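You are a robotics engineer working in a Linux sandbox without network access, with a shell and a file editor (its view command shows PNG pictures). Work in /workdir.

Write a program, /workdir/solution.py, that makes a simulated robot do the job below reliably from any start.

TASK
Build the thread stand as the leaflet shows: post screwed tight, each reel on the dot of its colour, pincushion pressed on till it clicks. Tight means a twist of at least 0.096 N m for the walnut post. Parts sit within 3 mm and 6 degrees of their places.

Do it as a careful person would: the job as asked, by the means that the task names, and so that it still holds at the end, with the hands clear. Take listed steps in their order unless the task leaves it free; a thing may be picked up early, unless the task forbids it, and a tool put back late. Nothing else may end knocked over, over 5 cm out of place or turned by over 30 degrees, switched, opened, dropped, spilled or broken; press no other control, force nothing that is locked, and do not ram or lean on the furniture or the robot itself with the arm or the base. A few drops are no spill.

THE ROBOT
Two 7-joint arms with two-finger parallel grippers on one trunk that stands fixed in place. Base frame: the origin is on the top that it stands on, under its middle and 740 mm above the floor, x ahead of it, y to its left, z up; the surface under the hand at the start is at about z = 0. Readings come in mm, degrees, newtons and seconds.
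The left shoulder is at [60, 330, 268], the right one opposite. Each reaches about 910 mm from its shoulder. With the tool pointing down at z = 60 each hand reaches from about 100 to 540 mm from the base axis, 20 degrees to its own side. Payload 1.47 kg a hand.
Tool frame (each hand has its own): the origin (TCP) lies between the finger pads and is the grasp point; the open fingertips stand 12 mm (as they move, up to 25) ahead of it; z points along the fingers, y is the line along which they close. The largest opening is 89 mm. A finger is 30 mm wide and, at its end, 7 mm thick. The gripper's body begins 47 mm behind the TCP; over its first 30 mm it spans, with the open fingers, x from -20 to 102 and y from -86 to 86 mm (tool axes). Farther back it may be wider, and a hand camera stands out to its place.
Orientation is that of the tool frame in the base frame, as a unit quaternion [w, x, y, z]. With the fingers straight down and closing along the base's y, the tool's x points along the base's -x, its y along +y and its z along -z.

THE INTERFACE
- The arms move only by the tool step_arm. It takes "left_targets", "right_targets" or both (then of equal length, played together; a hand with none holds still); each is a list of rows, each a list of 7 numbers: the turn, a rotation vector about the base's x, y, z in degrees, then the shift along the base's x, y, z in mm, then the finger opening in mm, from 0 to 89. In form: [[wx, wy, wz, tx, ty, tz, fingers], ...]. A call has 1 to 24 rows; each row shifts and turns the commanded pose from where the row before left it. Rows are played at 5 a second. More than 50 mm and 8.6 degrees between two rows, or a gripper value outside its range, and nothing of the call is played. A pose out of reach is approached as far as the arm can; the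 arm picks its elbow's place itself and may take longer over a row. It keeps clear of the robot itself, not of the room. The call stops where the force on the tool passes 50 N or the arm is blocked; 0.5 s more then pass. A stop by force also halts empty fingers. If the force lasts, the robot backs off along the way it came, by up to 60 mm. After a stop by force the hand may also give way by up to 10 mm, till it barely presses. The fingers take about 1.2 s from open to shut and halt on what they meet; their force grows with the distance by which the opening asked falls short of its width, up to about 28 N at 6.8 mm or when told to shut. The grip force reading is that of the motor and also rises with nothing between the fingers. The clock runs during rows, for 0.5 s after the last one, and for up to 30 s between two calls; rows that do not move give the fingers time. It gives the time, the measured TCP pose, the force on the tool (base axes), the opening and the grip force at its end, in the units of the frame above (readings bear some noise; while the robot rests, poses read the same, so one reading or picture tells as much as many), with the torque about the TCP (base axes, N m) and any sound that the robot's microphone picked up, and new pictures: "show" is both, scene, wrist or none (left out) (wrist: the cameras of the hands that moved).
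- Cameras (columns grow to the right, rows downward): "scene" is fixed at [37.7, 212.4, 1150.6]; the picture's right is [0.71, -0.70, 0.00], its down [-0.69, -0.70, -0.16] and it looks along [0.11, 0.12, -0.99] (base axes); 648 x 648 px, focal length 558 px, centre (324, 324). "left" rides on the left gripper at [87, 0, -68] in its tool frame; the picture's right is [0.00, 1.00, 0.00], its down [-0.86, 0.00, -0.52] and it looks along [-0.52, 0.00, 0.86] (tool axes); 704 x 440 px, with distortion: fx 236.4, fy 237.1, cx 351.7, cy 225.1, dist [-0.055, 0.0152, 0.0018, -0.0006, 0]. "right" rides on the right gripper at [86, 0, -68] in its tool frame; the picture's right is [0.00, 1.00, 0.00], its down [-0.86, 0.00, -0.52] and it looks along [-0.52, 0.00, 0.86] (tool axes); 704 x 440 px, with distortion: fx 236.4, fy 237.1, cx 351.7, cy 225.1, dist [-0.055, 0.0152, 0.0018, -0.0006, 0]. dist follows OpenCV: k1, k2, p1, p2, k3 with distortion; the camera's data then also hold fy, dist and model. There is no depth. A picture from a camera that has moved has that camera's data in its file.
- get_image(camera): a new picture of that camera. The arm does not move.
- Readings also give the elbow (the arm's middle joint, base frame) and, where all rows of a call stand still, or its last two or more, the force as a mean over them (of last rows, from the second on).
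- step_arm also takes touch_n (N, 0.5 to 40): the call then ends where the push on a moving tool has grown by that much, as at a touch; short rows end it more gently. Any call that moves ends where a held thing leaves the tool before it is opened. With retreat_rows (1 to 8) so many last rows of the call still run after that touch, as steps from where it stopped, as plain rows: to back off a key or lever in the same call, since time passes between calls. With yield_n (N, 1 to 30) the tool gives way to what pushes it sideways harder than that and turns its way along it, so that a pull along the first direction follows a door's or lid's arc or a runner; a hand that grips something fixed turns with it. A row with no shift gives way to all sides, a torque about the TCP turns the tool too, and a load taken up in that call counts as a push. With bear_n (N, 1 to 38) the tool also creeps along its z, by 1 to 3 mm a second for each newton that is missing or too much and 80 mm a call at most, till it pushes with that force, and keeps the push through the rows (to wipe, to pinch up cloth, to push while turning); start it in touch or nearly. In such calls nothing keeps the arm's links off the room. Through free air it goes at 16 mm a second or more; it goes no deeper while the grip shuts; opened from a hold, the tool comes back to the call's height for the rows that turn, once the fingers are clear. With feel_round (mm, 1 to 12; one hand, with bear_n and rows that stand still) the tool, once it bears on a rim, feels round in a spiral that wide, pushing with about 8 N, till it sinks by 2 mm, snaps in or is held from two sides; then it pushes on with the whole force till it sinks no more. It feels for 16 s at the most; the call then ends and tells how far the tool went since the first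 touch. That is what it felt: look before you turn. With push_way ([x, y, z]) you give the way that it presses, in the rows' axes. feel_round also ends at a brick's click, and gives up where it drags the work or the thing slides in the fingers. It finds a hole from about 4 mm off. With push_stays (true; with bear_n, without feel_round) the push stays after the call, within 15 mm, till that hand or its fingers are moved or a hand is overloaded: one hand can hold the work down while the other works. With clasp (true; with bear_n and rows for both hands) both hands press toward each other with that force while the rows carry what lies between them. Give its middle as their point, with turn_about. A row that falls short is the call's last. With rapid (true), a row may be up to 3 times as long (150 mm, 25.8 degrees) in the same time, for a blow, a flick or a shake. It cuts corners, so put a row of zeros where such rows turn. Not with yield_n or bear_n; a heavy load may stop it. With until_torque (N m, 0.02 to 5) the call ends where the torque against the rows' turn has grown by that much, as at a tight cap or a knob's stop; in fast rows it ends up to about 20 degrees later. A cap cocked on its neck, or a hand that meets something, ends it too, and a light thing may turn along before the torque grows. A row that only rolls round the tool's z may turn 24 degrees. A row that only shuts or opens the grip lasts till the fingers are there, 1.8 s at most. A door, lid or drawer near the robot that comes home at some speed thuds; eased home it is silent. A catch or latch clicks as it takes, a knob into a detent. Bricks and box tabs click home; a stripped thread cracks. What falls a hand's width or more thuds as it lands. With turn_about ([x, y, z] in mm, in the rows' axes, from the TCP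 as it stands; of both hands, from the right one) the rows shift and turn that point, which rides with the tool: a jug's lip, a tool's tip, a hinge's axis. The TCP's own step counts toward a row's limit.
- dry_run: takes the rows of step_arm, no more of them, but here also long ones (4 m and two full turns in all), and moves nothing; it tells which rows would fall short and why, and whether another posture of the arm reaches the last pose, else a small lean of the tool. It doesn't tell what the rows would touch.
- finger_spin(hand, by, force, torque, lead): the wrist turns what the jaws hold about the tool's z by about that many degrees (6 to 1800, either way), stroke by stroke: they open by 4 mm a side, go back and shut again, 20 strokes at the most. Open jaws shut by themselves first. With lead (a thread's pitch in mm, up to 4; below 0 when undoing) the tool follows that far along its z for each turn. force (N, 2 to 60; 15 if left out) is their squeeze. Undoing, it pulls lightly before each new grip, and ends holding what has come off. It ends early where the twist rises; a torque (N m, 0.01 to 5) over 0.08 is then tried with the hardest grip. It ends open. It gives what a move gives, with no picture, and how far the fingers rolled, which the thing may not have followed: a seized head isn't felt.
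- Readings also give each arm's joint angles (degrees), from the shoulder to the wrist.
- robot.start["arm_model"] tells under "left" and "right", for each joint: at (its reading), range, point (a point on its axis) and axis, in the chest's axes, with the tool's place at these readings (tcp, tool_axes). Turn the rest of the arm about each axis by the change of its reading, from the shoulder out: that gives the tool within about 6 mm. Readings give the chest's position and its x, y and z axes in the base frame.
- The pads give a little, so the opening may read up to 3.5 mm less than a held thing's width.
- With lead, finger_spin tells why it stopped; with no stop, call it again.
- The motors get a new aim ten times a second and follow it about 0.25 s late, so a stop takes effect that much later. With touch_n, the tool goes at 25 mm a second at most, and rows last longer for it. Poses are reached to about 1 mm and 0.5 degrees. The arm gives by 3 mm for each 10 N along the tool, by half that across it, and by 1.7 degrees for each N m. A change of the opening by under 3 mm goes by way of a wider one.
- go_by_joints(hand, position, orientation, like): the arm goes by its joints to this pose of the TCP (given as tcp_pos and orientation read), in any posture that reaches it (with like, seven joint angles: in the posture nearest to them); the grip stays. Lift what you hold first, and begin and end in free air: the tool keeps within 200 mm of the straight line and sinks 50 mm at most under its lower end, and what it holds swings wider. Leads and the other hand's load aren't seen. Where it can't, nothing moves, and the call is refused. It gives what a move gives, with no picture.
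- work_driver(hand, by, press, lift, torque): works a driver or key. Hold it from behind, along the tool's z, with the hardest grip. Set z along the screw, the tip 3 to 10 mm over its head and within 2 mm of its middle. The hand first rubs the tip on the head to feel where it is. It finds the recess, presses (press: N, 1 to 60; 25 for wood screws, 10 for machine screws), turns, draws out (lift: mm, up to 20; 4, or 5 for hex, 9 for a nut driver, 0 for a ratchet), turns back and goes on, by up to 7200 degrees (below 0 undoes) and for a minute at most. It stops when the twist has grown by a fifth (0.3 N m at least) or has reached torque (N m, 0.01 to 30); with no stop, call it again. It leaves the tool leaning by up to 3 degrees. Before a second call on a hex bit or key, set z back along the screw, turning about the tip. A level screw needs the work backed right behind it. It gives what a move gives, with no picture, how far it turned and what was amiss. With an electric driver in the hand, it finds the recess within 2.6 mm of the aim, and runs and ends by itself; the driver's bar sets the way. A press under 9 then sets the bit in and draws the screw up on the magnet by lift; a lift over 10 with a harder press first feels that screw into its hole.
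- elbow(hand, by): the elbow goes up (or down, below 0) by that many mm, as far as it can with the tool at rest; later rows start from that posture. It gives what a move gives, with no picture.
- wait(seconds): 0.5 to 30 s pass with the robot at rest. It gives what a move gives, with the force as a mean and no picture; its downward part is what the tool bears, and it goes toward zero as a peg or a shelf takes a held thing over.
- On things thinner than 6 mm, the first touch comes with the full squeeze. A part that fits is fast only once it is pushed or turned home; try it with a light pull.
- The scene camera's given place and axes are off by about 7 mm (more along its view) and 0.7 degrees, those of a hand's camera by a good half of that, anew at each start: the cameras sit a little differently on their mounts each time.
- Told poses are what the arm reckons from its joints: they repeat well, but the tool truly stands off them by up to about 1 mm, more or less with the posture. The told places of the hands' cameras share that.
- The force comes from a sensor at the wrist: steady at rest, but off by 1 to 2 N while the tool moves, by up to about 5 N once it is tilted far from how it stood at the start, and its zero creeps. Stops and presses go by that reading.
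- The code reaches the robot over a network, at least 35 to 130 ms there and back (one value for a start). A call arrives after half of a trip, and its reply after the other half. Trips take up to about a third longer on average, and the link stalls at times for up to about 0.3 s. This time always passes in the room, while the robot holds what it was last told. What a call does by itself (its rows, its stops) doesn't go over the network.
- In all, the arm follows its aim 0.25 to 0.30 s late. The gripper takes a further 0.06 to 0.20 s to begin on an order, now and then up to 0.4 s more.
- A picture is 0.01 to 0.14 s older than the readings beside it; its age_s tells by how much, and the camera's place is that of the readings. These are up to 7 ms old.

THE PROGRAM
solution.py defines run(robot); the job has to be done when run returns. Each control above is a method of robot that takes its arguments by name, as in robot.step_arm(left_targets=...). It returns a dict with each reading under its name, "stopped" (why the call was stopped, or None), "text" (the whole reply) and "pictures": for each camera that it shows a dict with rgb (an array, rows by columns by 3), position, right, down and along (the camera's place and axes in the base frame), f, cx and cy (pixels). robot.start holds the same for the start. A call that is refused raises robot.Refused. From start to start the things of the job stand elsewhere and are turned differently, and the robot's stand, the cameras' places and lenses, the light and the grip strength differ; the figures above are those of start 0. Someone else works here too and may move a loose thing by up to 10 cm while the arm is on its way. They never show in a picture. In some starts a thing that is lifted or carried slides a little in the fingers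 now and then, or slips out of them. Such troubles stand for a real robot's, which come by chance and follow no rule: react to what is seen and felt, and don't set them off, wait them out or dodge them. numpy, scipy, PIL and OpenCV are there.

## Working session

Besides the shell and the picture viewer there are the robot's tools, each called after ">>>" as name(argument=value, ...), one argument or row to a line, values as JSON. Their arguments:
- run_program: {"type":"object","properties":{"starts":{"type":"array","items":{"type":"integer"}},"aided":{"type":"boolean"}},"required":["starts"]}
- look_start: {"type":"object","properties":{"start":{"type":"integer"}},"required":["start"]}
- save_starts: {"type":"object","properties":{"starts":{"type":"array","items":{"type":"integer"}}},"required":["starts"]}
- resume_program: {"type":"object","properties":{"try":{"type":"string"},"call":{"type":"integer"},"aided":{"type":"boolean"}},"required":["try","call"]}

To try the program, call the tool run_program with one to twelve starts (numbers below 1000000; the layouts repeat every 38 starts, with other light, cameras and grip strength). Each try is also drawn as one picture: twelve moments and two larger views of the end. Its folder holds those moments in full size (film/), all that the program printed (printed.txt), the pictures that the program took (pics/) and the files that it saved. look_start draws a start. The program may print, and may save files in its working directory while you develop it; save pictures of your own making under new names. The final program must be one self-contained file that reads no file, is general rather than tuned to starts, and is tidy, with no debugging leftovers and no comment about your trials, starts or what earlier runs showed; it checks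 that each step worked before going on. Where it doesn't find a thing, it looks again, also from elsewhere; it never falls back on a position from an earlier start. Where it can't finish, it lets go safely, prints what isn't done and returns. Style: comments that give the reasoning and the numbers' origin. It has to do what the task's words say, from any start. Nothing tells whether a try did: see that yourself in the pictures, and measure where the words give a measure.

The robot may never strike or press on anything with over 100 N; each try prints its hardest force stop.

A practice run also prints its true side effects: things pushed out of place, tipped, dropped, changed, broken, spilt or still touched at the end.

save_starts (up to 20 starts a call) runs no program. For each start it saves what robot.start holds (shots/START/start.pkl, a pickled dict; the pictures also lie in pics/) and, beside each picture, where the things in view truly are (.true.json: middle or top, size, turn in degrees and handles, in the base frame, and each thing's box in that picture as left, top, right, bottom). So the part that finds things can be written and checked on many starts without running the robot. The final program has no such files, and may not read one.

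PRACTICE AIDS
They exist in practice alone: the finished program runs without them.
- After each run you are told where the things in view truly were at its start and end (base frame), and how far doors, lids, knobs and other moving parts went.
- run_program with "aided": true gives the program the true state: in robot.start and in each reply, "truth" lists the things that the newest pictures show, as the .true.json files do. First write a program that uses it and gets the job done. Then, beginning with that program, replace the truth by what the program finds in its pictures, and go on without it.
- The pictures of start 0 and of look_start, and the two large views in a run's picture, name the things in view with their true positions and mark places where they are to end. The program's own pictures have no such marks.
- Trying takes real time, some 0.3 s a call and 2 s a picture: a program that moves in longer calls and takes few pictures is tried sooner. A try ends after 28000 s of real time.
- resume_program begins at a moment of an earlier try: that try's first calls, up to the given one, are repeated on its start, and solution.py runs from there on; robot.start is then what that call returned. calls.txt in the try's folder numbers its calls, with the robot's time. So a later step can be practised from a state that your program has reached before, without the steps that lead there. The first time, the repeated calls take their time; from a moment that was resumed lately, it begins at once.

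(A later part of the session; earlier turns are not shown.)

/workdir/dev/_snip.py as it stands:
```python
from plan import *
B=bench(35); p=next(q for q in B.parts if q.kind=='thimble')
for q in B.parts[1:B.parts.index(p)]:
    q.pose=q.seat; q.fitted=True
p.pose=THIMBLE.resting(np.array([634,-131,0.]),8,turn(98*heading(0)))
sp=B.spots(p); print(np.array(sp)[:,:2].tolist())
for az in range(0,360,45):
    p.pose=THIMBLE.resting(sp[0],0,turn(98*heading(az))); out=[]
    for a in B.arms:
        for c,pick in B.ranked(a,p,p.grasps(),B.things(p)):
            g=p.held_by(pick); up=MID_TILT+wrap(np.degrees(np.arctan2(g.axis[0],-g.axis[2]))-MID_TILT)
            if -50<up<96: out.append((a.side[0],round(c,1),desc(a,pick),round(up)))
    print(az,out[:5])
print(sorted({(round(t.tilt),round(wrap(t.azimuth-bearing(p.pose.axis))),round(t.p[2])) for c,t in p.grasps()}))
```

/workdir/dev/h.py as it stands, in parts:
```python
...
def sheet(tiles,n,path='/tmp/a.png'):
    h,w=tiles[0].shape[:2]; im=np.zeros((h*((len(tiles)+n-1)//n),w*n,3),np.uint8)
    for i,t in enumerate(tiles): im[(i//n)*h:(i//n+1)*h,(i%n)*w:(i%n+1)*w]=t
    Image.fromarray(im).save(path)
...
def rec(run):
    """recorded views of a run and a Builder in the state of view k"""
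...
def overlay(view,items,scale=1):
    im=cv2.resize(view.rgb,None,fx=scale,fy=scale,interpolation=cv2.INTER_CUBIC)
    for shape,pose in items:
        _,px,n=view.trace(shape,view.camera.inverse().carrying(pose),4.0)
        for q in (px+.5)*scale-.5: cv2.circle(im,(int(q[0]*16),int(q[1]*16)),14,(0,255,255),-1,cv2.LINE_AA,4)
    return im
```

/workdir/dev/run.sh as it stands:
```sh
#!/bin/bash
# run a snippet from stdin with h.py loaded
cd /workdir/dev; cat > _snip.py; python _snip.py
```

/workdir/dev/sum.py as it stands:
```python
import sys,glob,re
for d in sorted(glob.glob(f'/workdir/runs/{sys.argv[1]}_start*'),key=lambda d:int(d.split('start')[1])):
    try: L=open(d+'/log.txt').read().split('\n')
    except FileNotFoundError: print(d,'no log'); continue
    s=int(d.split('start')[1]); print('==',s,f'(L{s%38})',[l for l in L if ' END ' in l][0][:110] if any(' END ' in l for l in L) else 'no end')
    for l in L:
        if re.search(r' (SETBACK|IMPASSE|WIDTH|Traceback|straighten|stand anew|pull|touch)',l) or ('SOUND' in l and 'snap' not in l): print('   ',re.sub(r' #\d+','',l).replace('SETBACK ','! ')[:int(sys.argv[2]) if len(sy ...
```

```bash
cd /workdir; python dev/sum.py 012; cut -c1-220 runs/012_start5/log.txt | grep -v " reach \| tint \| examine\| neighbour" | sed -n '1,125p'
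```

```text
== 2 (L2) 749s #506 v75 END [] cpu 133.21
== 5 (L5) 1526s #1115 v137 END [] cpu 224.69
    156s v17 ! the left arm finds no way
    181s v19 ! the foot did not come along
    383s v29 ! the green reel is not seen in the hand
    429s v33 ! the green reel is not seen in the hand
    470s v37 ! the green reel is not seen in the hand
    507s v41 ! the green reel is not seen in the hand
    565s v47 feel [0.4 0.4 31.5] [0.3 -0.1 6.2] left joints allow a turn about the tool's z of: [240.0, -140.0] | the left tool went s
    698s v69 ! the red reel is not seen in the hand
    742s v73 ! the red reel is not seen in the hand
    787s v78 ! the red reel is not held so that it can be put on
    826s v82 ! the red reel is not seen in the hand
    885s v87 feel [0.3 2.3 2.4] [-0.7 -0.5 5.1] left joints allow a turn about the tool's z of: [100.0, -310.0] | the left tool went s
    1018s v94 ! the yellow reel is not held so that it can be put on
    1141s v100 WIDTH yellow reel 31.60 0.00 [444.7 -182.1 330.2] stopped in row 4 (right hand): the held thing left the tool; the comm
    1141s v100 SOUND heard: thud
    1146s v101 ! the yellow reel is not seen in the hand
    1364s v121 ! the thimble is not seen in the hand
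    1417s v126 feel [-4.8 1.1 -2.0] [0.3 -0.6 6.9] left joints allow a turn about the tool's z of: [0.0, -110.0] | the left tool went 
    1470s v131 feel [-4.7 0.7 -13.1] [0.1 -0.3 7.4] left joints allow a turn about the tool's z of: [220.0, -170.0] | the left tool we
== 6 (L6) 760s #478 v75 END [] cpu 125.42
    742s v74 feel [-1.3 -0.1 0.2] [-2.9 0.1 2.7] left joints allow a turn about the tool's z of: [290.0, -120.0] | the left tool went 
== 22 (L22) 543s #331 v66 END [] cpu 111.35
== 28 (L28) 766s #650 v65 END ['thimble', 'pincushion'] cpu 123.14
    662s v62 straighten the robot refused go_by_joints: it found no way there; nothing moved
    668s v63 ! the thimble is not where it was seen
    703s v64 straighten the robot refused go_by_joints: it found no way there; nothing moved
    734s v64 straighten the robot refused go_by_joints: it found no way there; nothing moved
    739s v65 ! the thimble is not where it was seen
    743s v65 straighten the robot refused go_by_joints: it found no way there; nothing moved
    743s v65 straighten the robot refused go_by_joints: it found no way there; nothing moved
    743s v65 ! the left arm finds no way up
    746s v65 straighten the robot refused go_by_joints: it found no way there; nothing moved
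    746s v65 straighten the robot refused go_by_joints: it found no way there; nothing moved
    746s v65 ! the left arm finds no way up
    748s v65 straighten the robot refused go_by_joints: it found no way there; nothing moved
    748s v65 straighten the robot refused go_by_joints: it found no way there; nothing moved
    748s v65 ! the left arm finds no way up
    750s v65 straighten the robot refused go_by_joints: it found no way there; nothing moved
    750s v65 straighten the robot refused go_by_joints: it found no way there; nothing moved
    750s v65 ! the left arm finds no way up
    752s v65 straighten the robot refused go_by_joints: it found no way there; nothing moved
    752s v65 straighten the robot refused go_by_joints: it found no way there; nothing moved
    752s v65 ! the left arm finds no way up
    755s v65 straighten the robot refused go_by_joints: it found no way there; nothing moved
    755s v65 straighten the robot refused go_by_joints: it found no way there; nothing moved
    755s v65 ! the left arm finds no way up
    757s v65 straighten the robot refused go_by_joints: it found no way there; nothing moved
    757s v65 straighten the robot refused go_by_joints: it found no way there; nothing moved
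    757s v65 ! the left arm finds no way up
    759s v65 straighten the robot refused go_by_joints: it found no way there; nothing moved
    759s v65 straighten the robot refused go_by_joints: it found no way there; nothing moved
    759s v65 ! the left arm finds no way up
    762s v65 straighten the robot refused go_by_joints: it found no way there; nothing moved
    762s v65 straighten the robot refused go_by_joints: it found no way there; nothing moved
    762s v65 ! the left arm finds no way up
    764s v65 straighten the robot refused go_by_joints: it found no way there; nothing moved
    764s v65 straighten the robot refused go_by_joints: it found no way there; nothing moved
    764s v65 ! the left arm finds no way up
    764s v65 IMPASSE a step failed 12 times
    766s v65 straighten the robot refused go_by_joints: it found no way there; nothing moved
    766s v65 straighten the robot refused go_by_joints: it found no way there; nothing moved
== 35 (L35) 659s #458 v65 END ['thimble', 'pincushion'] cpu 154.75
    615s v65 straighten the robot refused go_by_joints: it found no way there; nothing moved
    615s v65 straighten the robot refused go_by_joints: it found no way there; nothing moved
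    615s v65 ! the right arm finds no way up
    620s v65 straighten the robot refused go_by_joints: it found no way there; nothing moved
    620s v65 straighten the robot refused go_by_joints: it found no way there; nothing moved
    620s v65 ! the right arm finds no way up
    623s v65 straighten the robot refused go_by_joints: it found no way there; nothing moved
    623s v65 straighten the robot refused go_by_joints: it found no way there; nothing moved
    623s v65 ! the right arm finds no way up
    627s v65 straighten the robot refused go_by_joints: it found no way there; nothing moved
    627s v65 straighten the robot refused go_by_joints: it found no way there; nothing moved
    627s v65 ! the right arm finds no way up
    631s v65 straighten the robot refused go_by_joints: it found no way there; nothing moved
    631s v65 straighten the robot refused go_by_joints: it found no way there; nothing moved
    631s v65 ! the right arm finds no way up
    635s v65 straighten the robot refused go_by_joints: it found no way there; nothing moved
    635s v65 straighten the robot refused go_by_joints: it found no way there; nothing moved
    635s v65 ! the right arm finds no way up
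    638s v65 straighten the robot refused go_by_joints: it found no way there; nothing moved
    638s v65 straighten the robot refused go_by_joints: it found no way there; nothing moved
    638s v65 ! the right arm finds no way up
    642s v65 straighten the robot refused go_by_joints: it found no way there; nothing moved
    642s v65 straighten the robot refused go_by_joints: it found no way there; nothing moved
    642s v65 ! the right arm finds no way up
    646s v65 straighten the robot refused go_by_joints: it found no way there; nothing moved
    646s v65 straighten the robot refused go_by_joints: it found no way there; nothing moved
    646s v65 ! the right arm finds no way up
    650s v65 straighten the robot refused go_by_joints: it found no way there; nothing moved
    650s v65 straighten the robot refused go_by_joints: it found no way there; nothing moved
    650s v65 ! the right arm finds no way up
    654s v65 straighten the robot refused go_by_joints: it found no way there; nothing moved
    654s v65 straighten the robot refused go_by_joints: it found no way there; nothing moved
    654s v65 ! the right arm finds no way up
    658s v65 straighten the robot refused go_by_joints: it found no way there; nothing moved
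    658s v65 straighten the robot refused go_by_joints: it found no way there; nothing moved
    658s v65 ! the right arm finds no way up
    658s v65 IMPASSE a step failed 12 times
    659s v65 straighten the robot refused go_by_joints: it found no way there; nothing moved
    659s v65 straighten the robot refused go_by_joints: it found no way there; nothing moved
40s #40 v7 swings 125 90 [191.3 -246.4 -0.0]
91s #83 v17 cal right 5 0.89 [195.2 -249.6 0.0] [4.5 2.4 -6.5] [0.2 -0.1 -0.1]
115s #94 v17 dry left hand would fall short: row 6 (row 6: the arm would meet the other arm; short by 8.0 mm and 7.0 degrees; no clear posture reaches the last pose from here)
115s #95 v17 dry left hand would fall short: row 3 (row 3: the arm would meet the other arm; short by 4.0 mm and 2.0 degrees; no clear posture reaches the last pose from here)
115s #96 v17 dry left hand would fall short: row 3 (row 3: the arm would meet the other arm; short by 19.0 mm and 0.0 degrees; no clear posture reaches the last pose from here)
115s #97 v17 dry left hand would fall short: row 5 (row 5: the arm would meet the other arm; short by 10.0 mm and 5.0 degrees; no clear posture reaches the last pose from here)
115s #98 v17 dry left hand would fall short: row 8 (row 8: the arm would meet the other arm; short by 8.0 mm and 7.0 degrees; no clear posture reaches the last pose from here; it does wit
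115s #98 v17 cal left 0 0.81 [197.9 -251.6 0.0] [-1.0 -0.4 -4.4] [-0.2 0.2 -0.1]
115s #98 v17 found tier 0.85 [181.7 -420.5 20.4] 0.00 [0.0 0.0 0.0 0.0]
115s #98 v17 found pincushion 0.83 [65.1 -652.0 22.4] 0.00 [0.0 0.0 0.0 0.0]
115s #98 v17 found post 0.65 [152.0 -625.2 64.3] 0.00 [0.0 0.0 0.0 0.0]
115s #98 v17 found green reel 1.06 [273.1 -46.3 21.2] 0.00 [-6.8 25.4 6.8 -25.4]
115s #98 v17 found blue reel 0.96 [156.2 109.8 30.1] 0.00 [35.2 2.7 -35.2 -2.7]
115s #98 v17 found red reel 0.83 [53.6 106.5 21.9] 0.00 [8.1 -21.0 -8.1 21.0]
115s #98 v17 found thimble 0.69 [291.3 -108.2 9.4] 0.00 [0.0 0.0 0.0 0.0]
115s #98 v17 found thimble 0.68 [234.7 28.8 10.4] 0.00 [0.0 0.0 0.0 0.0]
150s #104 v17 dry left hand would fall short: row 6 (row 6: the arm would meet the other arm; short by 12.0 mm and 8.0 degrees; another posture of the arm reaches the last pose)
150s #105 v17 dry left hand would fall short: row 5 (row 5: the arm would meet the other arm; short by 15.0 mm and 2.0 degrees; no clear posture reaches the last pose from here; it does wi
150s #106 v17 dry left hand would fall short: row 5 (row 5: the arm would meet the other arm; short by 3.0 mm and 2.0 degrees; another posture of the arm reaches the last pose)
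150s #107 v17 dry left hand would fall short: row 6 (row 6: the arm would meet the other arm; short by 20.0 mm and 0.0 degrees; another posture of the arm reaches the last pose)
150s #108 v17 dry left hand would fall short: row 5 (row 5: the arm would meet the other arm; short by 13.0 mm and 7.0 degrees; no clear posture reaches the last pose from here; it does wi
150s #109 v17 dry left hand would fall short: row 6 (row 6: the arm would meet the other arm; short by 5.0 mm and 4.0 degrees; another posture of the arm reaches the last pose)
150s #110 v17 dry left hand would fall short: row 5 (row 5: the arm would meet the other arm; short by 24.0 mm and 0.0 degrees; no clear posture reaches the last pose from here; it does wi
150s #111 v17 dry left hand would fall short: row 3 (row 3: the arm would meet the other arm; short by 16.0 mm and 4.0 degrees; no clear posture reaches the last pose from here; it does wi
150s #112 v17 dry left hand would fall short: row 3 (row 3: the arm would meet the other arm; short by 5.0 mm and 1.0 degrees; another posture of the arm reaches the last pose)
150s #113 v17 dry left hand would fall short: row 4 (row 4: the arm would meet the other arm; short by 21.0 mm and 6.0 degrees; no clear posture reaches the last pose from here; it does wi
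150s #114 v17 dry left hand would fall short: row 8 (row 8: the arm would meet the other arm; short by 6.0 mm and 6.0 degrees; another posture of the arm reaches the last pose)
150s #115 v17 dry left hand would fall short: row 7 (row 7: the arm would meet the other arm; short by 6.0 mm and 5.0 degrees; another posture of the arm reaches the last pose)
150s #116 v17 dry left hand would fall short: row 4 (row 4: the arm would meet the other arm; short by 12.0 mm and 2.0 degrees; no clear posture reaches the last pose from here; it does wi
150s #117 v17 drag left r596 th-76 roll121 t-10 [39.5 14.4 0.0] 154.95
150s #118 v17 dry left hand would fall short: row 20 (row 20: the arm would meet the other arm; short by 38.0 mm and 0.0 degrees; another posture of the arm reaches the last pose)
156s #124 v17 dry left hand would fall short: row 19 (row 19: the arm would meet the other arm; short by 29.0 mm and 0.0 degrees; another posture of the arm reaches the last pose)
156s #124 v17 SETBACK the left arm finds no way
160s #131 v17 dry left hand would fall short: row 7 (row 7: the arm would meet the other arm; short by 5.0 mm and 3.0 degrees; another posture of the arm reaches the last pose)
160s #132 v17 dry left hand would fall short: row 5 (row 5: the arm would meet the other arm; short by 15.0 mm and 2.0 degrees; no clear posture reaches the last pose from here; it does wi
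160s #133 v17 drag left r599 th-76 roll76 t-10 [39.5 14.4 0.0] 154.95
160s #134 v17 dry left hand would fall short: row 8 (row 8: the arm would meet the other arm; short by 11.0 mm and 7.0 degrees; another posture of the arm reaches the last pose)
168s #142 v18 stand foot 0.80 [0.2 4.6 -0.2] [-0.1 -0.2 0.1]
174s #145 v18 grip foot 7.50 [0.4 -3.2 -0.7]
177s #146 v18 dragged [33.7 12.3 0.2] [-5.7 -3.0 0.6] 
181s #149 v19 stand foot 0.81 [-0.3 2.6 0.4] [-0.2 -0.3 0.8]
181s #149 v19 SETBACK the foot did not come along
197s #158 v19 plan post right True 16.00 0.73 r310 th-72 roll72 t-10
208s #165 v21 grip post 22.80 [-0.0 0.5 0.1]
211s #168 v21 mount post r199 th29 roll-29 t-10
215s #171 v22 grasp post 0.77 0.77 22.80 [1.2 0.4 -0.6] [-0.2 -0.0 0.0]
215s #171 v22 stand foot 0.88 [-2.4 -2.0 0.0] [0.1 0.1 0.1]
219s #174 v23 grasp post 0.74 0.74 22.80 [0.2 -0.4 0.0] [0.1 -0.0 -0.5]
219s #174 v23 stand foot 0.84 [0.0 -0.1 0.3] [0.1 -0.1 0.0]
221s #176 v23 aim [0.2 0.1 8.7] [0.1 0.2 0.1]
223s #177 v23 slide post [-0.4 -0.0 -0.2] [-0.3 -0.1 0.4] 22.80 stopped in row 7 (right hand): the force
227s #180 v24 stand foot 0.85 [0.0 0.1 -0.1] [0.1 0.0 0.0]
227s #180 v24 sits post 0.59 [0.2 -0.2 0.3] [0.0 0.0 -0.0]
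250s #193 v25 stand foot 0.81 [4.5 -0.5 0.5] [-0.2 0.1 -0.3]
250s #193 v25 sits post 0.55 [-0.1 0.4 -0.2] [0.0 -0.0 -0.0]
306s #196 v25 spin [-4.5 -0.4 -2.5] fingers rolled: 900.0 | strokes: 6
352s #197 v25 spin [-5.1 0.2 -4.2] fingers rolled: 530.0 | strokes: 5 | stopped: the twist at the wrist rose to the torque asked for
356s #200 v26 stand foot 0.83 [-4.6 -4.4 0.7] [-0.0 -0.2 0.1]
356s #200 v26 sits post 0.67 [-0.1 -0.2 0.2] [0.0 0.0 -0.0]
356s #201 v26 dry left hand would fall short: row 2 (row 2: the arm would meet the other arm; short by 30.0 mm and 0.0 degrees; another posture of the arm reaches the last pose)
356s #202 v26 dry left hand would fall short: row 2 (row 2: the arm would meet the other arm; short by 30.0 mm and 0.0 degrees; another posture of the arm reaches the last pose)
356s #203 v26 dry left hand would fall short: row 2 (row 2: the arm would meet the other arm; short by 10.0 mm and 0.0 degrees; another posture of the arm reaches the last pose)
366s #209 v26 dry left hand would fall short: row 6 (row 6: the arm is stretched; short by 5.0 mm and 1.0 degrees; another posture of the arm reaches the last pose)
366s #210 v26 dry left hand would fall short: row 8 (row 8: the arm is stretched; short by 22.0 mm and 7.0 degrees; another posture of the arm reaches the last pose)
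366s #211 v26 dry left hand would fall short: row 5 (row 5: the arm is stretched; short by 5.0 mm and 1.0 degrees; another posture of the arm reaches the last pose)
366s #212 v26 dry left hand would fall short: row 9 (row 9: the arm is stretched; short by 12.0 mm and 5.0 degrees; another posture of the arm reaches the last pose)
366s #214 v26 plan green reel left True 16.00 0.59 r240 th-66 roll66 t-0
377s #221 v28 grip green reel 30.90 [0.3 -0.3 0.0]
380s #224 v28 mount green reel r636 th-71 roll31 t-0
383s #227 v29 grasp green reel 0.27 0.27 30.90 [-0.2 -0.7 0.1] [0.0 -0.0 -0.0]
383s #227 v29 SETBACK the green reel is not seen in the hand
386s #230 v29 set down green reel r446 th-46 roll-94 t-0 [369.7 9.8 48.9]
390s #233 v30 grasp green reel 0.21 0.21 30.90 [1.2 -1.0 0.1] [-0.0 0.0 0.0]
396s #234 v30 set [0.4 -0.1 1.5] [0.5 0.0 -0.2] stopped in row 21 (left hand): the force
412s #242 v30 dry left hand would fall short: row 8 (row 8: the arm is stretched; short by 10.0 mm and 1.0 degrees; another posture of the arm reaches the last pose)
412s #243 v30 dry left hand would fall short: row 9 (row 9: the arm is stretched; short by 36.0 mm and 4.0 degrees; another posture of the arm reaches the last pose)
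412s #245 v30 plan green reel left True 16.00 0.59 r446 th-46 roll76 t0
422s #252 v32 grip green reel 31.60 [0.2 -0.4 0.2]
424s #255 v32 mount green reel r636 th-71 roll31 t-0
429s #258 v33 grasp green reel 0.26 0.26 31.60 [-0.2 -0.9 -0.3] [0.0 -0.0 -0.0]
429s #258 v33 SETBACK the green reel is not seen in the hand
432s #261 v33 set down green reel r446 th-46 roll-94 t0 [369.7 9.8 48.6]
436s #264 v34 grasp green reel 0.27 0.27 31.60 [0.7 -1.3 0.1] [0.0 0.0 0.0]
442s #265 v34 set [0.8 -0.6 1.2] [0.3 -0.4 0.3] stopped in row 21 (left hand): the force
455s #273 v34 dry left hand would fall short: row 8 (row 8: the arm is stretched; short by 8.0 mm and 1.0 degrees; another posture of the arm reaches the last pose)
455s #274 v34 dry left hand would fall short: row 9 (row 9: the arm is stretched; short by 33.0 mm and 4.0 degrees; another posture of the arm reaches the last pose)
455s #276 v34 plan green reel left True 16.00 0.59 r447 th-46 roll76 t0
464s #283 v36 grip green reel 32.00 [0.5 -0.3 -0.0]
466s #286 v36 mount green reel r636 th-71 roll31 t-0
470s #289 v37 grasp green reel 0.26 0.26 32.00 [-0.1 -0.9 -0.4] [0.0 -0.0 -0.0]
470s #289 v37 SETBACK the green reel is not seen in the hand
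473s #292 v37 dry left hand would fall short: row 2 (row 2: the arm would meet the other arm; short by 24.0 mm and 3.0 degrees; another posture of the arm reaches the last pose)
473s #293 v37 dry left hand would fall short: row 3 (row 3: the arm would meet the other arm; short by 18.0 mm and 8.0 degrees; another posture of the arm reaches the last pose)
473s #294 v37 set down green reel r446 th-46 roll86 t-0 [369.9 9.9 48.5]
477s #297 v38 grasp green reel 0.50 0.50 32.00 [-0.2 -2.2 -0.5] [0.0 -0.0 0.0]
481s #299 v38 set [0.7 -0.0 1.3] [0.1 0.0 0.3] stopped in row 10 (left hand): the force
484s #303 v38 plan green reel left True 16.00 0.59 r443 th-46 roll-104 t-10
495s #307 v39 found thimble 0.73 [235.5 22.2 11.1] 0.00 [0.0 0.0 0.0 0.0]
500s #311 v40 grip green reel 30.90 [0.5 -0.5 0.1]
502s #314 v40 mount green reel r638 th-71 roll51 t-10
507s #317 v41 grasp green reel 0.26 0.26 30.90 [-0.1 -0.9 -0.7] [0.0 -0.0 -0.0]
507s #317 v41 SETBACK the green reel is not seen in the hand
510s #320 v41 set down green reel r566 th-55 roll-105 t-10 [387.5 -130.9 44.6]
515s #323 v42 grasp green reel 0.25 0.25 30.90 [1.3 -1.1 0.4] [0.0 -0.0 0.0]
521s #324 v42 set [0.1 -0.8 -1.9] [0.8 -0.5 0.6] stopped in row 23 (left hand): the force
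524s #328 v42 plan green reel left True 16.00 0.59 r566 th-55 roll-110 t-10
528s #331 v43 found thimble 0.67 [290.6 -114.5 10.7] 0.00 [0.0 0.0 0.0 0.0]
534s #335 v44 grip green reel 31.30 [0.5 -0.5 0.1]
537s #338 v44 mount green reel r637 th-71 roll51 t-10
542s #341 v45 grasp green reel 0.21 0.38 31.30 [-2.8 -1.9 1.4] [-1.2 10.8 11.3]
542s #341 v45 stand foot 0.79 [3.9 6.4 -0.3] [-0.2 0.0 0.1]
542s #342 v45 mount green reel r633 th-71 roll61 t-21
544s #345 v46 grasp green reel 0.36 0.36 31.30 [1.7 -0.9 -0.2] [-0.0 -0.0 0.0]
544s #345 v46 stand foot 0.83 [-0.4 0.2 -0.8] [-0.2 -0.2 -0.1]
550s #348 v47 grasp green reel 0.37 0.37 31.30 [1.0 0.1 -0.4] [0.0 -0.0 -0.8]
550s #348 v47 stand foot 0.84 [-0.2 -0.3 -0.5] [-0.2 -0.3 0.1]
552s #350 v47 aim [-0.0 -0.1 51.5] [-0.2 -0.2 0.3]
554s #351 v47 slide green reel [1.6 -0.2 51.0] [0.8 -0.4 -0.2] 31.30 stopped in row 4 (left hand): the force 
555s #352 v47 slide green reel [-1.5 -0.0 52.0] [0.9 -0.2 0.6] 31.30 stopped in row 4 (left hand): the force 
565s #353 v47 feel [0.4 0.4 31.5] [0.3 -0.1 6.2] left joints allow a turn about the tool's z of: [240.0, -140.0] | the left tool went since the first touch: [1.5, 0.4, -20.0] | stopped in row 3 (left hand): it sank and b
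566s #354 v47 slide green reel [-0.5 -0.5 30.8] [-0.3 -0.8 -0.3] 31.30 stopped in row 4 (left hand): the force 
570s #357 v48 stand foot 0.84 [0.5 -0.3 -0.7] [-0.2 -0.1 0.1]
570s #357 v48 sits green reel 0.77 [1.6 0.2 1.3] [0.0 0.0 -0.3]
570s #359 v48 plan blue reel left True 16.00 0.59 r434 th-60 roll60 t-10
576s #362 v49 found thimble 0.70 [294.3 -107.1 10.4] 0.00 [0.0 0.0 0.0 0.0]
```

```bash
cd /workdir; cut -c1-250 runs/012_start35/log.txt | tail -62 | head -32; echo;  cut -c1-250 runs/012_start28/log.txt | grep -v " reach " | grep -A32 -m1 "sits thimble"
```

```text
628s #391 v65 dry right hand would fall short: row 6 (row 6: the arm would meet the robot's body; short by 38.0 mm and 7.0 degrees; no clear posture reaches the last pose from here; it doe
628s #392 v65 dry right hand would fall short: row 5 (row 5: the arm would meet the robot's body; short by 35.0 mm and 7.0 degrees; no clear posture reaches the last pose from here; it doe
631s #394 v65 straighten the robot refused go_by_joints: it found no way there; nothing moved
631s #395 v65 straighten the robot refused go_by_joints: it found no way there; nothing moved
631s #395 v65 SETBACK the right arm finds no way up
632s #397 v65 dry right hand would fall short: row 5 (row 5: the arm would meet the robot's body; short by 35.0 mm and 7.0 degrees; no clear posture reaches the last pose from here; it doe
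632s #398 v65 dry right hand would fall short: row 7 (row 7: the arm would meet the robot's body; short by 12.0 mm and 2.0 degrees; no clear posture reaches the last pose from here; it doe
632s #399 v65 dry right hand would fall short: row 6 (row 6: the arm would meet the robot's body; short by 38.0 mm and 7.0 degrees; no clear posture reaches the last pose from here; it doe
632s #400 v65 dry right hand would fall short: row 5 (row 5: the arm would meet the robot's body; short by 35.0 mm and 7.0 degrees; no clear posture reaches the last pose from here; it doe
635s #402 v65 straighten the robot refused go_by_joints: it found no way there; nothing moved
635s #403 v65 straighten the robot refused go_by_joints: it found no way there; nothing moved
635s #403 v65 SETBACK the right arm finds no way up
636s #405 v65 dry right hand would fall short: row 5 (row 5: the arm would meet the robot's body; short by 35.0 mm and 7.0 degrees; no clear posture reaches the last pose from here; it doe
636s #406 v65 dry right hand would fall short: row 7 (row 7: the arm would meet the robot's body; short by 12.0 mm and 2.0 degrees; no clear posture reaches the last pose from here; it doe
636s #407 v65 dry right hand would fall short: row 6 (row 6: the arm would meet the robot's body; short by 38.0 mm and 7.0 degrees; no clear posture reaches the last pose from here; it doe
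636s #408 v65 dry right hand would fall short: row 5 (row 5: the arm would meet the robot's body; short by 35.0 mm and 7.0 degrees; no clear posture reaches the last pose from here; it doe
638s #410 v65 straighten the robot refused go_by_joints: it found no way there; nothing moved
638s #411 v65 straighten the robot refused go_by_joints: it found no way there; nothing moved
638s #411 v65 SETBACK the right arm finds no way up
639s #413 v65 dry right hand would fall short: row 5 (row 5: the arm would meet the robot's body; short by 35.0 mm and 7.0 degrees; no clear posture reaches the last pose from here; it doe
639s #414 v65 dry right hand would fall short: row 7 (row 7: the arm would meet the robot's body; short by 12.0 mm and 2.0 degrees; no clear posture reaches the last pose from here; it doe
639s #415 v65 dry right hand would fall short: row 6 (row 6: the arm would meet the robot's body; short by 38.0 mm and 7.0 degrees; no clear posture reaches the last pose from here; it doe
639s #416 v65 dry right hand would fall short: row 5 (row 5: the arm would meet the robot's body; short by 35.0 mm and 7.0 degrees; no clear posture reaches the last pose from here; it doe
642s #418 v65 straighten the robot refused go_by_joints: it found no way there; nothing moved
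642s #419 v65 straighten the robot refused go_by_joints: it found no way there; nothing moved
642s #419 v65 SETBACK the right arm finds no way up
643s #421 v65 dry right hand would fall short: row 5 (row 5: the arm would meet the robot's body; short by 35.0 mm and 7.0 degrees; no clear posture reaches the last pose from here; it doe
643s #422 v65 dry right hand would fall short: row 7 (row 7: the arm would meet the robot's body; short by 12.0 mm and 2.0 degrees; no clear posture reaches the last pose from here; it doe
643s #423 v65 dry right hand would fall short: row 6 (row 6: the arm would meet the robot's body; short by 38.0 mm and 7.0 degrees; no clear posture reaches the last pose from here; it doe
643s #424 v65 dry right hand would fall short: row 5 (row 5: the arm would meet the robot's body; short by 35.0 mm and 7.0 degrees; no clear posture reaches the last pose from here; it doe
646s #426 v65 straighten the robot refused go_by_joints: it found no way there; nothing moved
646s #427 v65 straighten the robot refused go_by_joints: it found no way there; nothing moved

651s #457 v62 sits thimble 0.67 [-0.3 -1.0 0.3] [0.0 0.0 -0.0]
658s #460 v62 dry left hand would fall short: row 9 (row 9: the arm would meet the robot's body; short by 24.0 mm and 1.0 degrees; no clear posture reaches the last pose from here)
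662s #463 v62 straighten the robot refused go_by_joints: it found no way there; nothing moved
662s #464 v62 dry left hand would fall short: row 1 (row 1: the arm would meet the robot's body; short by 11.0 mm and 8.0 degrees; another posture of the arm reaches the last pose)
662s #465 v62 dry left hand would fall short: row 1 (row 1: the arm would meet the robot's body; short by 15.0 mm and 7.0 degrees; another posture of the arm reaches the last pose)
662s #467 v62 dry left hand would fall short: row 1 (row 1: the arm would meet the robot's body; short by 15.0 mm and 7.0 degrees; another posture of the arm reaches the last pose)
662s #470 v62 plan thimble left False 16.00 15.26 r430 th-103 roll-131 t28
668s #473 v63 examine thimble 0.07 -0.04 [-39.3 -83.9 8.2] 96.32
668s #473 v63 SETBACK the thimble is not where it was seen
674s #478 v64 dry left hand would fall short: row 4 (row 4: the arm would meet the robot's body; short by 0.0 mm and 5.0 degrees; another posture of the arm reaches the last pose)
674s #479 v64 dry left hand would fall short: row 5 (row 5: the arm would meet the robot's body; short by 0.0 mm and 6.0 degrees; another posture of the arm reaches the last pose)
674s #480 v64 dry left hand would fall short: row 4 (row 4: the arm would meet the robot's body; short by 0.0 mm and 8.0 degrees; another posture of the arm reaches the last pose)
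674s #481 v64 dry left hand would fall short: row 4 (row 4: the arm would meet the robot's body; short by 0.0 mm and 7.0 degrees; no clear posture reaches the last pose from here; it does 
674s #481 v64 found thimble 0.46 [-90.7 -10.5 8.5] 98.75 [0.0 0.0 0.0 0.0]
703s #492 v64 straighten the robot refused go_by_joints: it found no way there; nothing moved
703s #493 v64 dry right hand would fall short: row 2 (row 2: the arm would meet the robot's body; short by 11.0 mm and 2.0 degrees; another posture of the arm reaches the last pose)
703s #494 v64 dry right hand would fall short: row 3 (row 3: the arm would meet the robot's body; short by 28.0 mm and 8.0 degrees; another posture of the arm reaches the last pose)
703s #496 v64 dry right hand would fall short: row 2 (row 2: the arm would meet the robot's body; short by 9.0 mm and 4.0 degrees; another posture of the arm reaches the last pose)
703s #500 v64 dry right hand would fall short: row 5 (row 5: the arm would meet the robot's body; short by 1.0 mm and 7.0 degrees; another posture of the arm reaches the last pose)
703s #501 v64 dry right hand would fall short: row 3 (row 3: the arm would meet the robot's body; short by 2.0 mm and 4.0 degrees; another posture of the arm reaches the last pose)
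703s #502 v64 dry right hand would fall short: row 2 (row 2: the arm would meet the robot's body; short by 33.0 mm and 7.0 degrees; another posture of the arm reaches the last pose)
703s #503 v64 dry right hand would fall short: row 3 (row 3: the arm would meet the robot's body; short by 23.0 mm and 7.0 degrees; another posture of the arm reaches the last pose)
703s #504 v64 dry right hand would fall short: row 2 (row 2: the arm would meet the robot's body; short by 23.0 mm and 7.0 degrees; another posture of the arm reaches the last pose)
703s #505 v64 dry right hand would fall short: row 3 (row 3: the arm would meet the robot's body; short by 17.0 mm and 3.0 degrees; another posture of the arm reaches the last pose)
703s #506 v64 dry right hand would fall short: row 3 (row 3: the arm would meet the robot's body; short by 0.0 mm and 4.0 degrees; another posture of the arm reaches the last pose)
703s #508 v64 dry right hand would fall short: row 7 (row 7: the arm would meet the robot's body; short by 5.0 mm and 4.0 degrees; another posture of the arm reaches the last pose)
703s #510 v64 dry right hand would fall short: row 4 (row 4: the arm would meet the robot's body; short by 2.0 mm and 4.0 degrees; another posture of the arm reaches the last pose)
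703s #512 v64 dry right hand would fall short: row 4 (row 4: the arm would meet the robot's body; short by 1.0 mm and 8.0 degrees; another posture of the arm reaches the last pose)
703s #513 v64 dry right hand would fall short: row 19 (row 19: joint 1 at its end (1 is at the shoulder); short by 30.0 mm and 3.0 degrees; another posture of the arm reaches the last pose
703s #516 v64 dry right hand would fall short: row 6 (row 6: the arm would meet the robot's body; short by 10.0 mm and 8.0 degrees; another posture of the arm reaches the last pose)
703s #520 v64 dry right hand would fall short: row 2 (row 2: the arm would meet the robot's body; short by 18.0 mm and 7.0 degrees; another posture of the arm reaches the last pose)
703s #530 v64 dry right hand would fall short: row 3 (row 3: the arm would meet the robot's body; short by 25.0 mm and 8.0 degrees; another posture of the arm reaches the last pose)
703s #534 v64 dry right hand would fall short: row 6 (row 6: the arm would meet the other arm; short by 24.0 mm and 3.0 degrees; another posture of the arm reaches the last pose)
```

```bash
cd /workdir; cut -c1-330 runs/012_start35/log.txt | grep -A26 "sits thimble" | head -60; grep "found" runs/012_start28/log.txt; cut -c1-300 runs/012_start28/log.txt | grep -v " dry " | grep -A22 "703s #534" | head -5;  cut -c1-300 runs/012_start28/log.txt | awk '$1>="734s" && $1<="743s"' | tail -22
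```

```text
580s #330 v62 sits thimble 0.66 [-0.3 -0.5 0.7] [-0.0 0.0 -0.0]
592s #336 v62 dry right hand would fall short: row 4 (row 4: the arm would meet the robot's body; short by 9.0 mm and 2.0 degrees; another posture of the arm reaches the last pose)
592s #336 v62 reach False r164 th118 roll22 t-28
592s #337 v62 dry right hand would fall short: row 4 (row 4: the arm would meet the robot's body; short by 7.0 mm and 1.0 degrees; another posture of the arm reaches the last pose)
592s #337 v62 reach False r162 th118 roll42 t-28
592s #338 v62 reach True r157 th52 roll-32 t-28
592s #339 v62 reach True r126 th86 roll-11 t-28
592s #339 v62 plan thimble right False 16.00 1.96 r126 th86 roll-11 t-28
595s #342 v63 examine thimble 0.63 0.56 [67.0 -211.5 9.7] 0.00
597s #344 v64 examine thimble 0.57 0.45 [66.9 -210.9 10.4] 0.00
600s #346 v64 grip thimble 18.80 [0.5 0.4 -0.2]
602s #349 v64 reach True r164 th118 roll22 t-28
602s #349 v64 set down thimble r164 th118 roll22 t-28 [-16.2 -184.8 32.2]
605s #352 v65 grasp thimble 0.84 0.84 18.80 [1.1 -0.1 0.2] [0.0 -0.0 -0.0]
609s #354 v65 set [0.0 0.2 -0.2] [0.2 0.7 0.3] stopped in row 11 (right hand): the forc
612s #357 v65 dry right hand would fall short: row 9 (row 9: the arm would meet the robot's body; short by 35.0 mm and 7.0 degrees; no clear posture reaches the last pose from here; it doe
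612s #358 v65 dry right hand would fall short: row 6 (row 6: the arm would meet the robot's body; short by 6.0 mm and 1.0 degrees; no clear posture reaches the last pose from here; it does
612s #359 v65 dry right hand would fall short: row 6 (row 6: the arm would meet the robot's body; short by 18.0 mm and 2.0 degrees; no clear posture reaches the last pose from here; it doe
612s #360 v65 dry right hand would fall short: row 6 (row 6: the arm would meet the robot's body; short by 26.0 mm and 3.0 degrees; no clear posture reaches the last pose from here; it doe
615s #362 v65 straighten the robot refused go_by_joints: it found no way there; nothing moved
615s #363 v65 straighten the robot refused go_by_joints: it found no way there; nothing moved
615s #363 v65 SETBACK the right arm finds no way up
616s #365 v65 dry right hand would fall short: row 5 (row 5: the arm would meet the robot's body; short by 35.0 mm and 7.0 degrees; no clear posture reaches the last pose from here; it doe
616s #366 v65 dry right hand would fall short: row 7 (row 7: the arm would meet the robot's body; short by 12.0 mm and 2.0 degrees; no clear posture reaches the last pose from here; it doe
616s #367 v65 dry right hand would fall short: row 6 (row 6: the arm would meet the robot's body; short by 38.0 mm and 7.0 degrees; no clear posture reaches the last pose from here; it doe
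616s #368 v65 dry right hand would fall short: row 5 (row 5: the arm would meet the robot's body; short by 35.0 mm and 7.0 degrees; no clear posture reaches the last pose from here; it doe
620s #370 v65 straighten the robot refused go_by_joints: it found no way there; nothing moved
150s #120 v22 found tier 0.89 [230.5 29.9 22.1] 0.00 [0.0 0.0 0.0 0.0]
150s #120 v22 found pincushion 0.62 [319.8 -151.3 19.8] 70.26 [0.0 0.0 0.0 0.0]
150s #120 v22 found post 0.66 [200.9 -175.4 65.2] 0.00 [0.0 0.0 0.0 0.0]
150s #120 v22 found green reel 1.07 [279.7 361.1 20.6] 0.00 [-50.2 -7.0 50.2 7.0]
150s #120 v22 found blue reel 1.05 [89.0 203.2 22.4] 0.00 [-6.2 29.7 6.2 -29.7]
150s #120 v22 found red reel 1.03 [309.3 563.9 21.5] 0.00 [35.2 3.6 -35.2 -3.6]
150s #120 v22 found yellow reel 0.92 [343.6 439.8 21.1] 0.00 [9.6 -24.8 -9.6 24.8]
150s #120 v22 found thimble 0.61 [17.9 544.4 9.8] 0.00 [0.0 0.0 0.0 0.0]
150s #120 v22 found thimble 0.34 [-39.6 -84.0 8.2] 96.25 [0.0 0.0 0.0 0.0]
662s #463 v62 straighten the robot refused go_by_joints: it found no way there; nothing moved
674s #481 v64 found thimble 0.46 [-90.7 -10.5 8.5] 98.75 [0.0 0.0 0.0 0.0]
703s #492 v64 straighten the robot refused go_by_joints: it found no way there; nothing moved
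734s #546 v64 straighten the robot refused go_by_joints: it found no way there; nothing moved
743s #570 v65 straighten the robot refused go_by_joints: it found no way there; nothing moved
743s #571 v65 straighten the robot refused go_by_joints: it found no way there; nothing moved
746s #578 v65 straighten the robot refused go_by_joints: it found no way there; nothing moved
746s #579 v65 straighten the robot refused go_by_joints: it found no way there; nothing moved
748s #586 v65 straighten the robot refused go_by_joints: it found no way there; nothing moved
748s #587 v65 straighten the robot refused go_by_joints: it found no way there; nothing moved
750s #594 v65 straighten the robot refused go_by_joints: it found no way there; nothing moved
750s #595 v65 straighten the robot refused go_by_joints: it found no way there; nothing moved
752s #602 v65 straighten the robot refused go_by_joints: it found no way there; nothing moved
752s #603 v65 straighten the robot refused go_by_joints: it found no way there; nothing moved
755s #610 v65 straighten the robot refused go_by_joints: it found no way there; nothing moved
755s #611 v65 straighten the robot refused go_by_joints: it found no way there; nothing moved
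757s #618 v65 straighten the robot refused go_by_joints: it found no way there; nothing moved
757s #619 v65 straighten the robot refused go_by_joints: it found no way there; nothing moved
759s #626 v65 straighten the robot refused go_by_joints: it found no way there; nothing moved
759s #627 v65 straighten the robot refused go_by_joints: it found no way there; nothing moved
762s #634 v65 straighten the robot refused go_by_joints: it found no way there; nothing moved
762s #635 v65 straighten the robot refused go_by_joints: it found no way there; nothing moved
764s #642 v65 straighten the robot refused go_by_joints: it found no way there; nothing moved
764s #643 v65 straighten the robot refused go_by_joints: it found no way there; nothing moved
766s #649 v65 straighten the robot refused go_by_joints: it found no way there; nothing moved
766s #650 v65 straighten the robot refused go_by_joints: it found no way there; nothing moved
703s #534 v64 reach False r729 th66 roll54 t60
703s #535 v64 reach False r734 th66 roll74 t60
703s #535 v64 plan thimble right False 16.00 3.97 None
734s #546 v64 straighten the robot refused go_by_joints: it found no way there; nothing moved
734s #547 v64 reach True r453 th-89 roll-71 t60
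734s #553 v64 reach False r208 th-119 roll59 t60
734s #554 v64 dry left hand would fall short: row 2 (row 2: the arm would meet the robot's body; short by 18.0 mm and 5.0 degrees; another posture of the arm reaches the last pose)
734s #554 v64 reach False r215 th-119 roll79 t60
734s #555 v64 dry left hand would fall short: row 5 (row 5: the arm would meet the robot's body; short by 6.0 mm and 7.0 degrees; another posture of the arm reaches the last pose)
734s #555 v64 reach False r534 th-93 roll73 t74
734s #556 v64 reach True r485 th-98 roll-82 t74
734s #557 v64 dry left hand would fall short: row 4 (row 4: the arm would meet the robot's body; short by 0.0 mm and 8.0 degrees; another posture of the arm reaches the last pose)
734s #557 v64 reach False r485 th-103 roll83 t74
734s #558 v64 dry left hand would fall short: row 4 (row 4: the arm would meet the robot's body; short by 3.0 mm and 4.0 degrees; another posture of the arm reaches the last pose)
734s #558 v64 reach False r564 th-101 roll81 t74
734s #559 v64 reach True r482 th-40 roll60 t74
734s #560 v64 reach True r381 th-114 roll-16 t-28
734s #560 v64 plan thimble left False 16.00 5.16 r381 th-114 roll-16 t-28
739s #563 v65 examine thimble 0.23 0.23 [-105.9 -15.8 8.1] 97.34
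739s #563 v65 SETBACK the thimble is not where it was seen
742s #565 v65 dry left hand would fall short: row 6 (row 6: the arm would meet the robot's body; short by 0.0 mm and 4.0 degrees; no clear posture reaches the last pose from here; it does 
742s #566 v65 dry left hand would fall short: row 6 (row 6: the arm would meet the robot's body; short by 4.0 mm and 7.0 degrees; no clear posture reaches the last pose from here; it does 
742s #567 v65 dry left hand would fall short: row 5 (row 5: the arm would meet the robot's body; short by 18.0 mm and 7.0 degrees; no clear posture reaches the last pose from here; it does
742s #568 v65 dry left hand would fall short: row 4 (row 4: the arm would meet the robot's body; short by 22.0 mm and 5.0 degrees; no clear posture reaches the last pose from here; it does
743s #570 v65 straighten the robot refused go_by_joints: it found no way there; nothing moved
743s #571 v65 straighten the robot refused go_by_joints: it found no way there; nothing moved
743s #571 v65 SETBACK the left arm finds no way up
```

```bash
cd /workdir/dev; ./run.sh <<'E'
from h import *
B,at,D=rec('012_start28')
tiles=[]
for k in (63,64,65):
    v=at(k); print(v.tool.p,v.rec['joints']); tiles.append(overlay(v,[(p.shape,p.pose) for p in B.parts if p.pose and p.kind in('thimble',)]))
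B,at,D=rec('012_start35')
for k in (63,64,65):
    v=at(k); print(v.tool.p,v.rec['joints']); tiles.append(overlay(v,[(p.shape,p.pose) for p in B.parts if p.pose and p.kind in('thimble',)]))
sheet(tiles,2)
B,at,D=rec('012_start5')
for k in (17,19,21,137): print([(t['name'][-6:],t['centre']) for t in at(k).rec['truth'] if 'foot' in t['name'] or k>100])
E
```

```text
[ -17.8 -112.1  124.7] [  69.9   22.    24.1  108.3    9.7   73.8 -143.7]
[-38.8 -83.9 259.7] [  72.2  -11.    29.   122.     5.8   67.7 -114.8]
[-114.7  -38.2  124.5] [ 63.3  35.1  64.9 109.3 -30.6  87.7  11.9]
[  75.5 -178.4  124.8] [114.7 -37.4 -35.5 162.1 -13.5  78.8  21.4]
[  69.  -203.5   50.1] [114.6 -28.8 -40.4 172.1 -16.7  60.6  19.6]
[ -16.  -184.    61.9] [147.9 -19.6 -24.2 165.4 -16.   61.3  -2.1]
[('d foot', [195.0, -250.0, 33.0])]
[('d foot', [228.0, -235.0, 33.0])]
[('d foot', [228.0, -235.0, 33.0])]
[]
```

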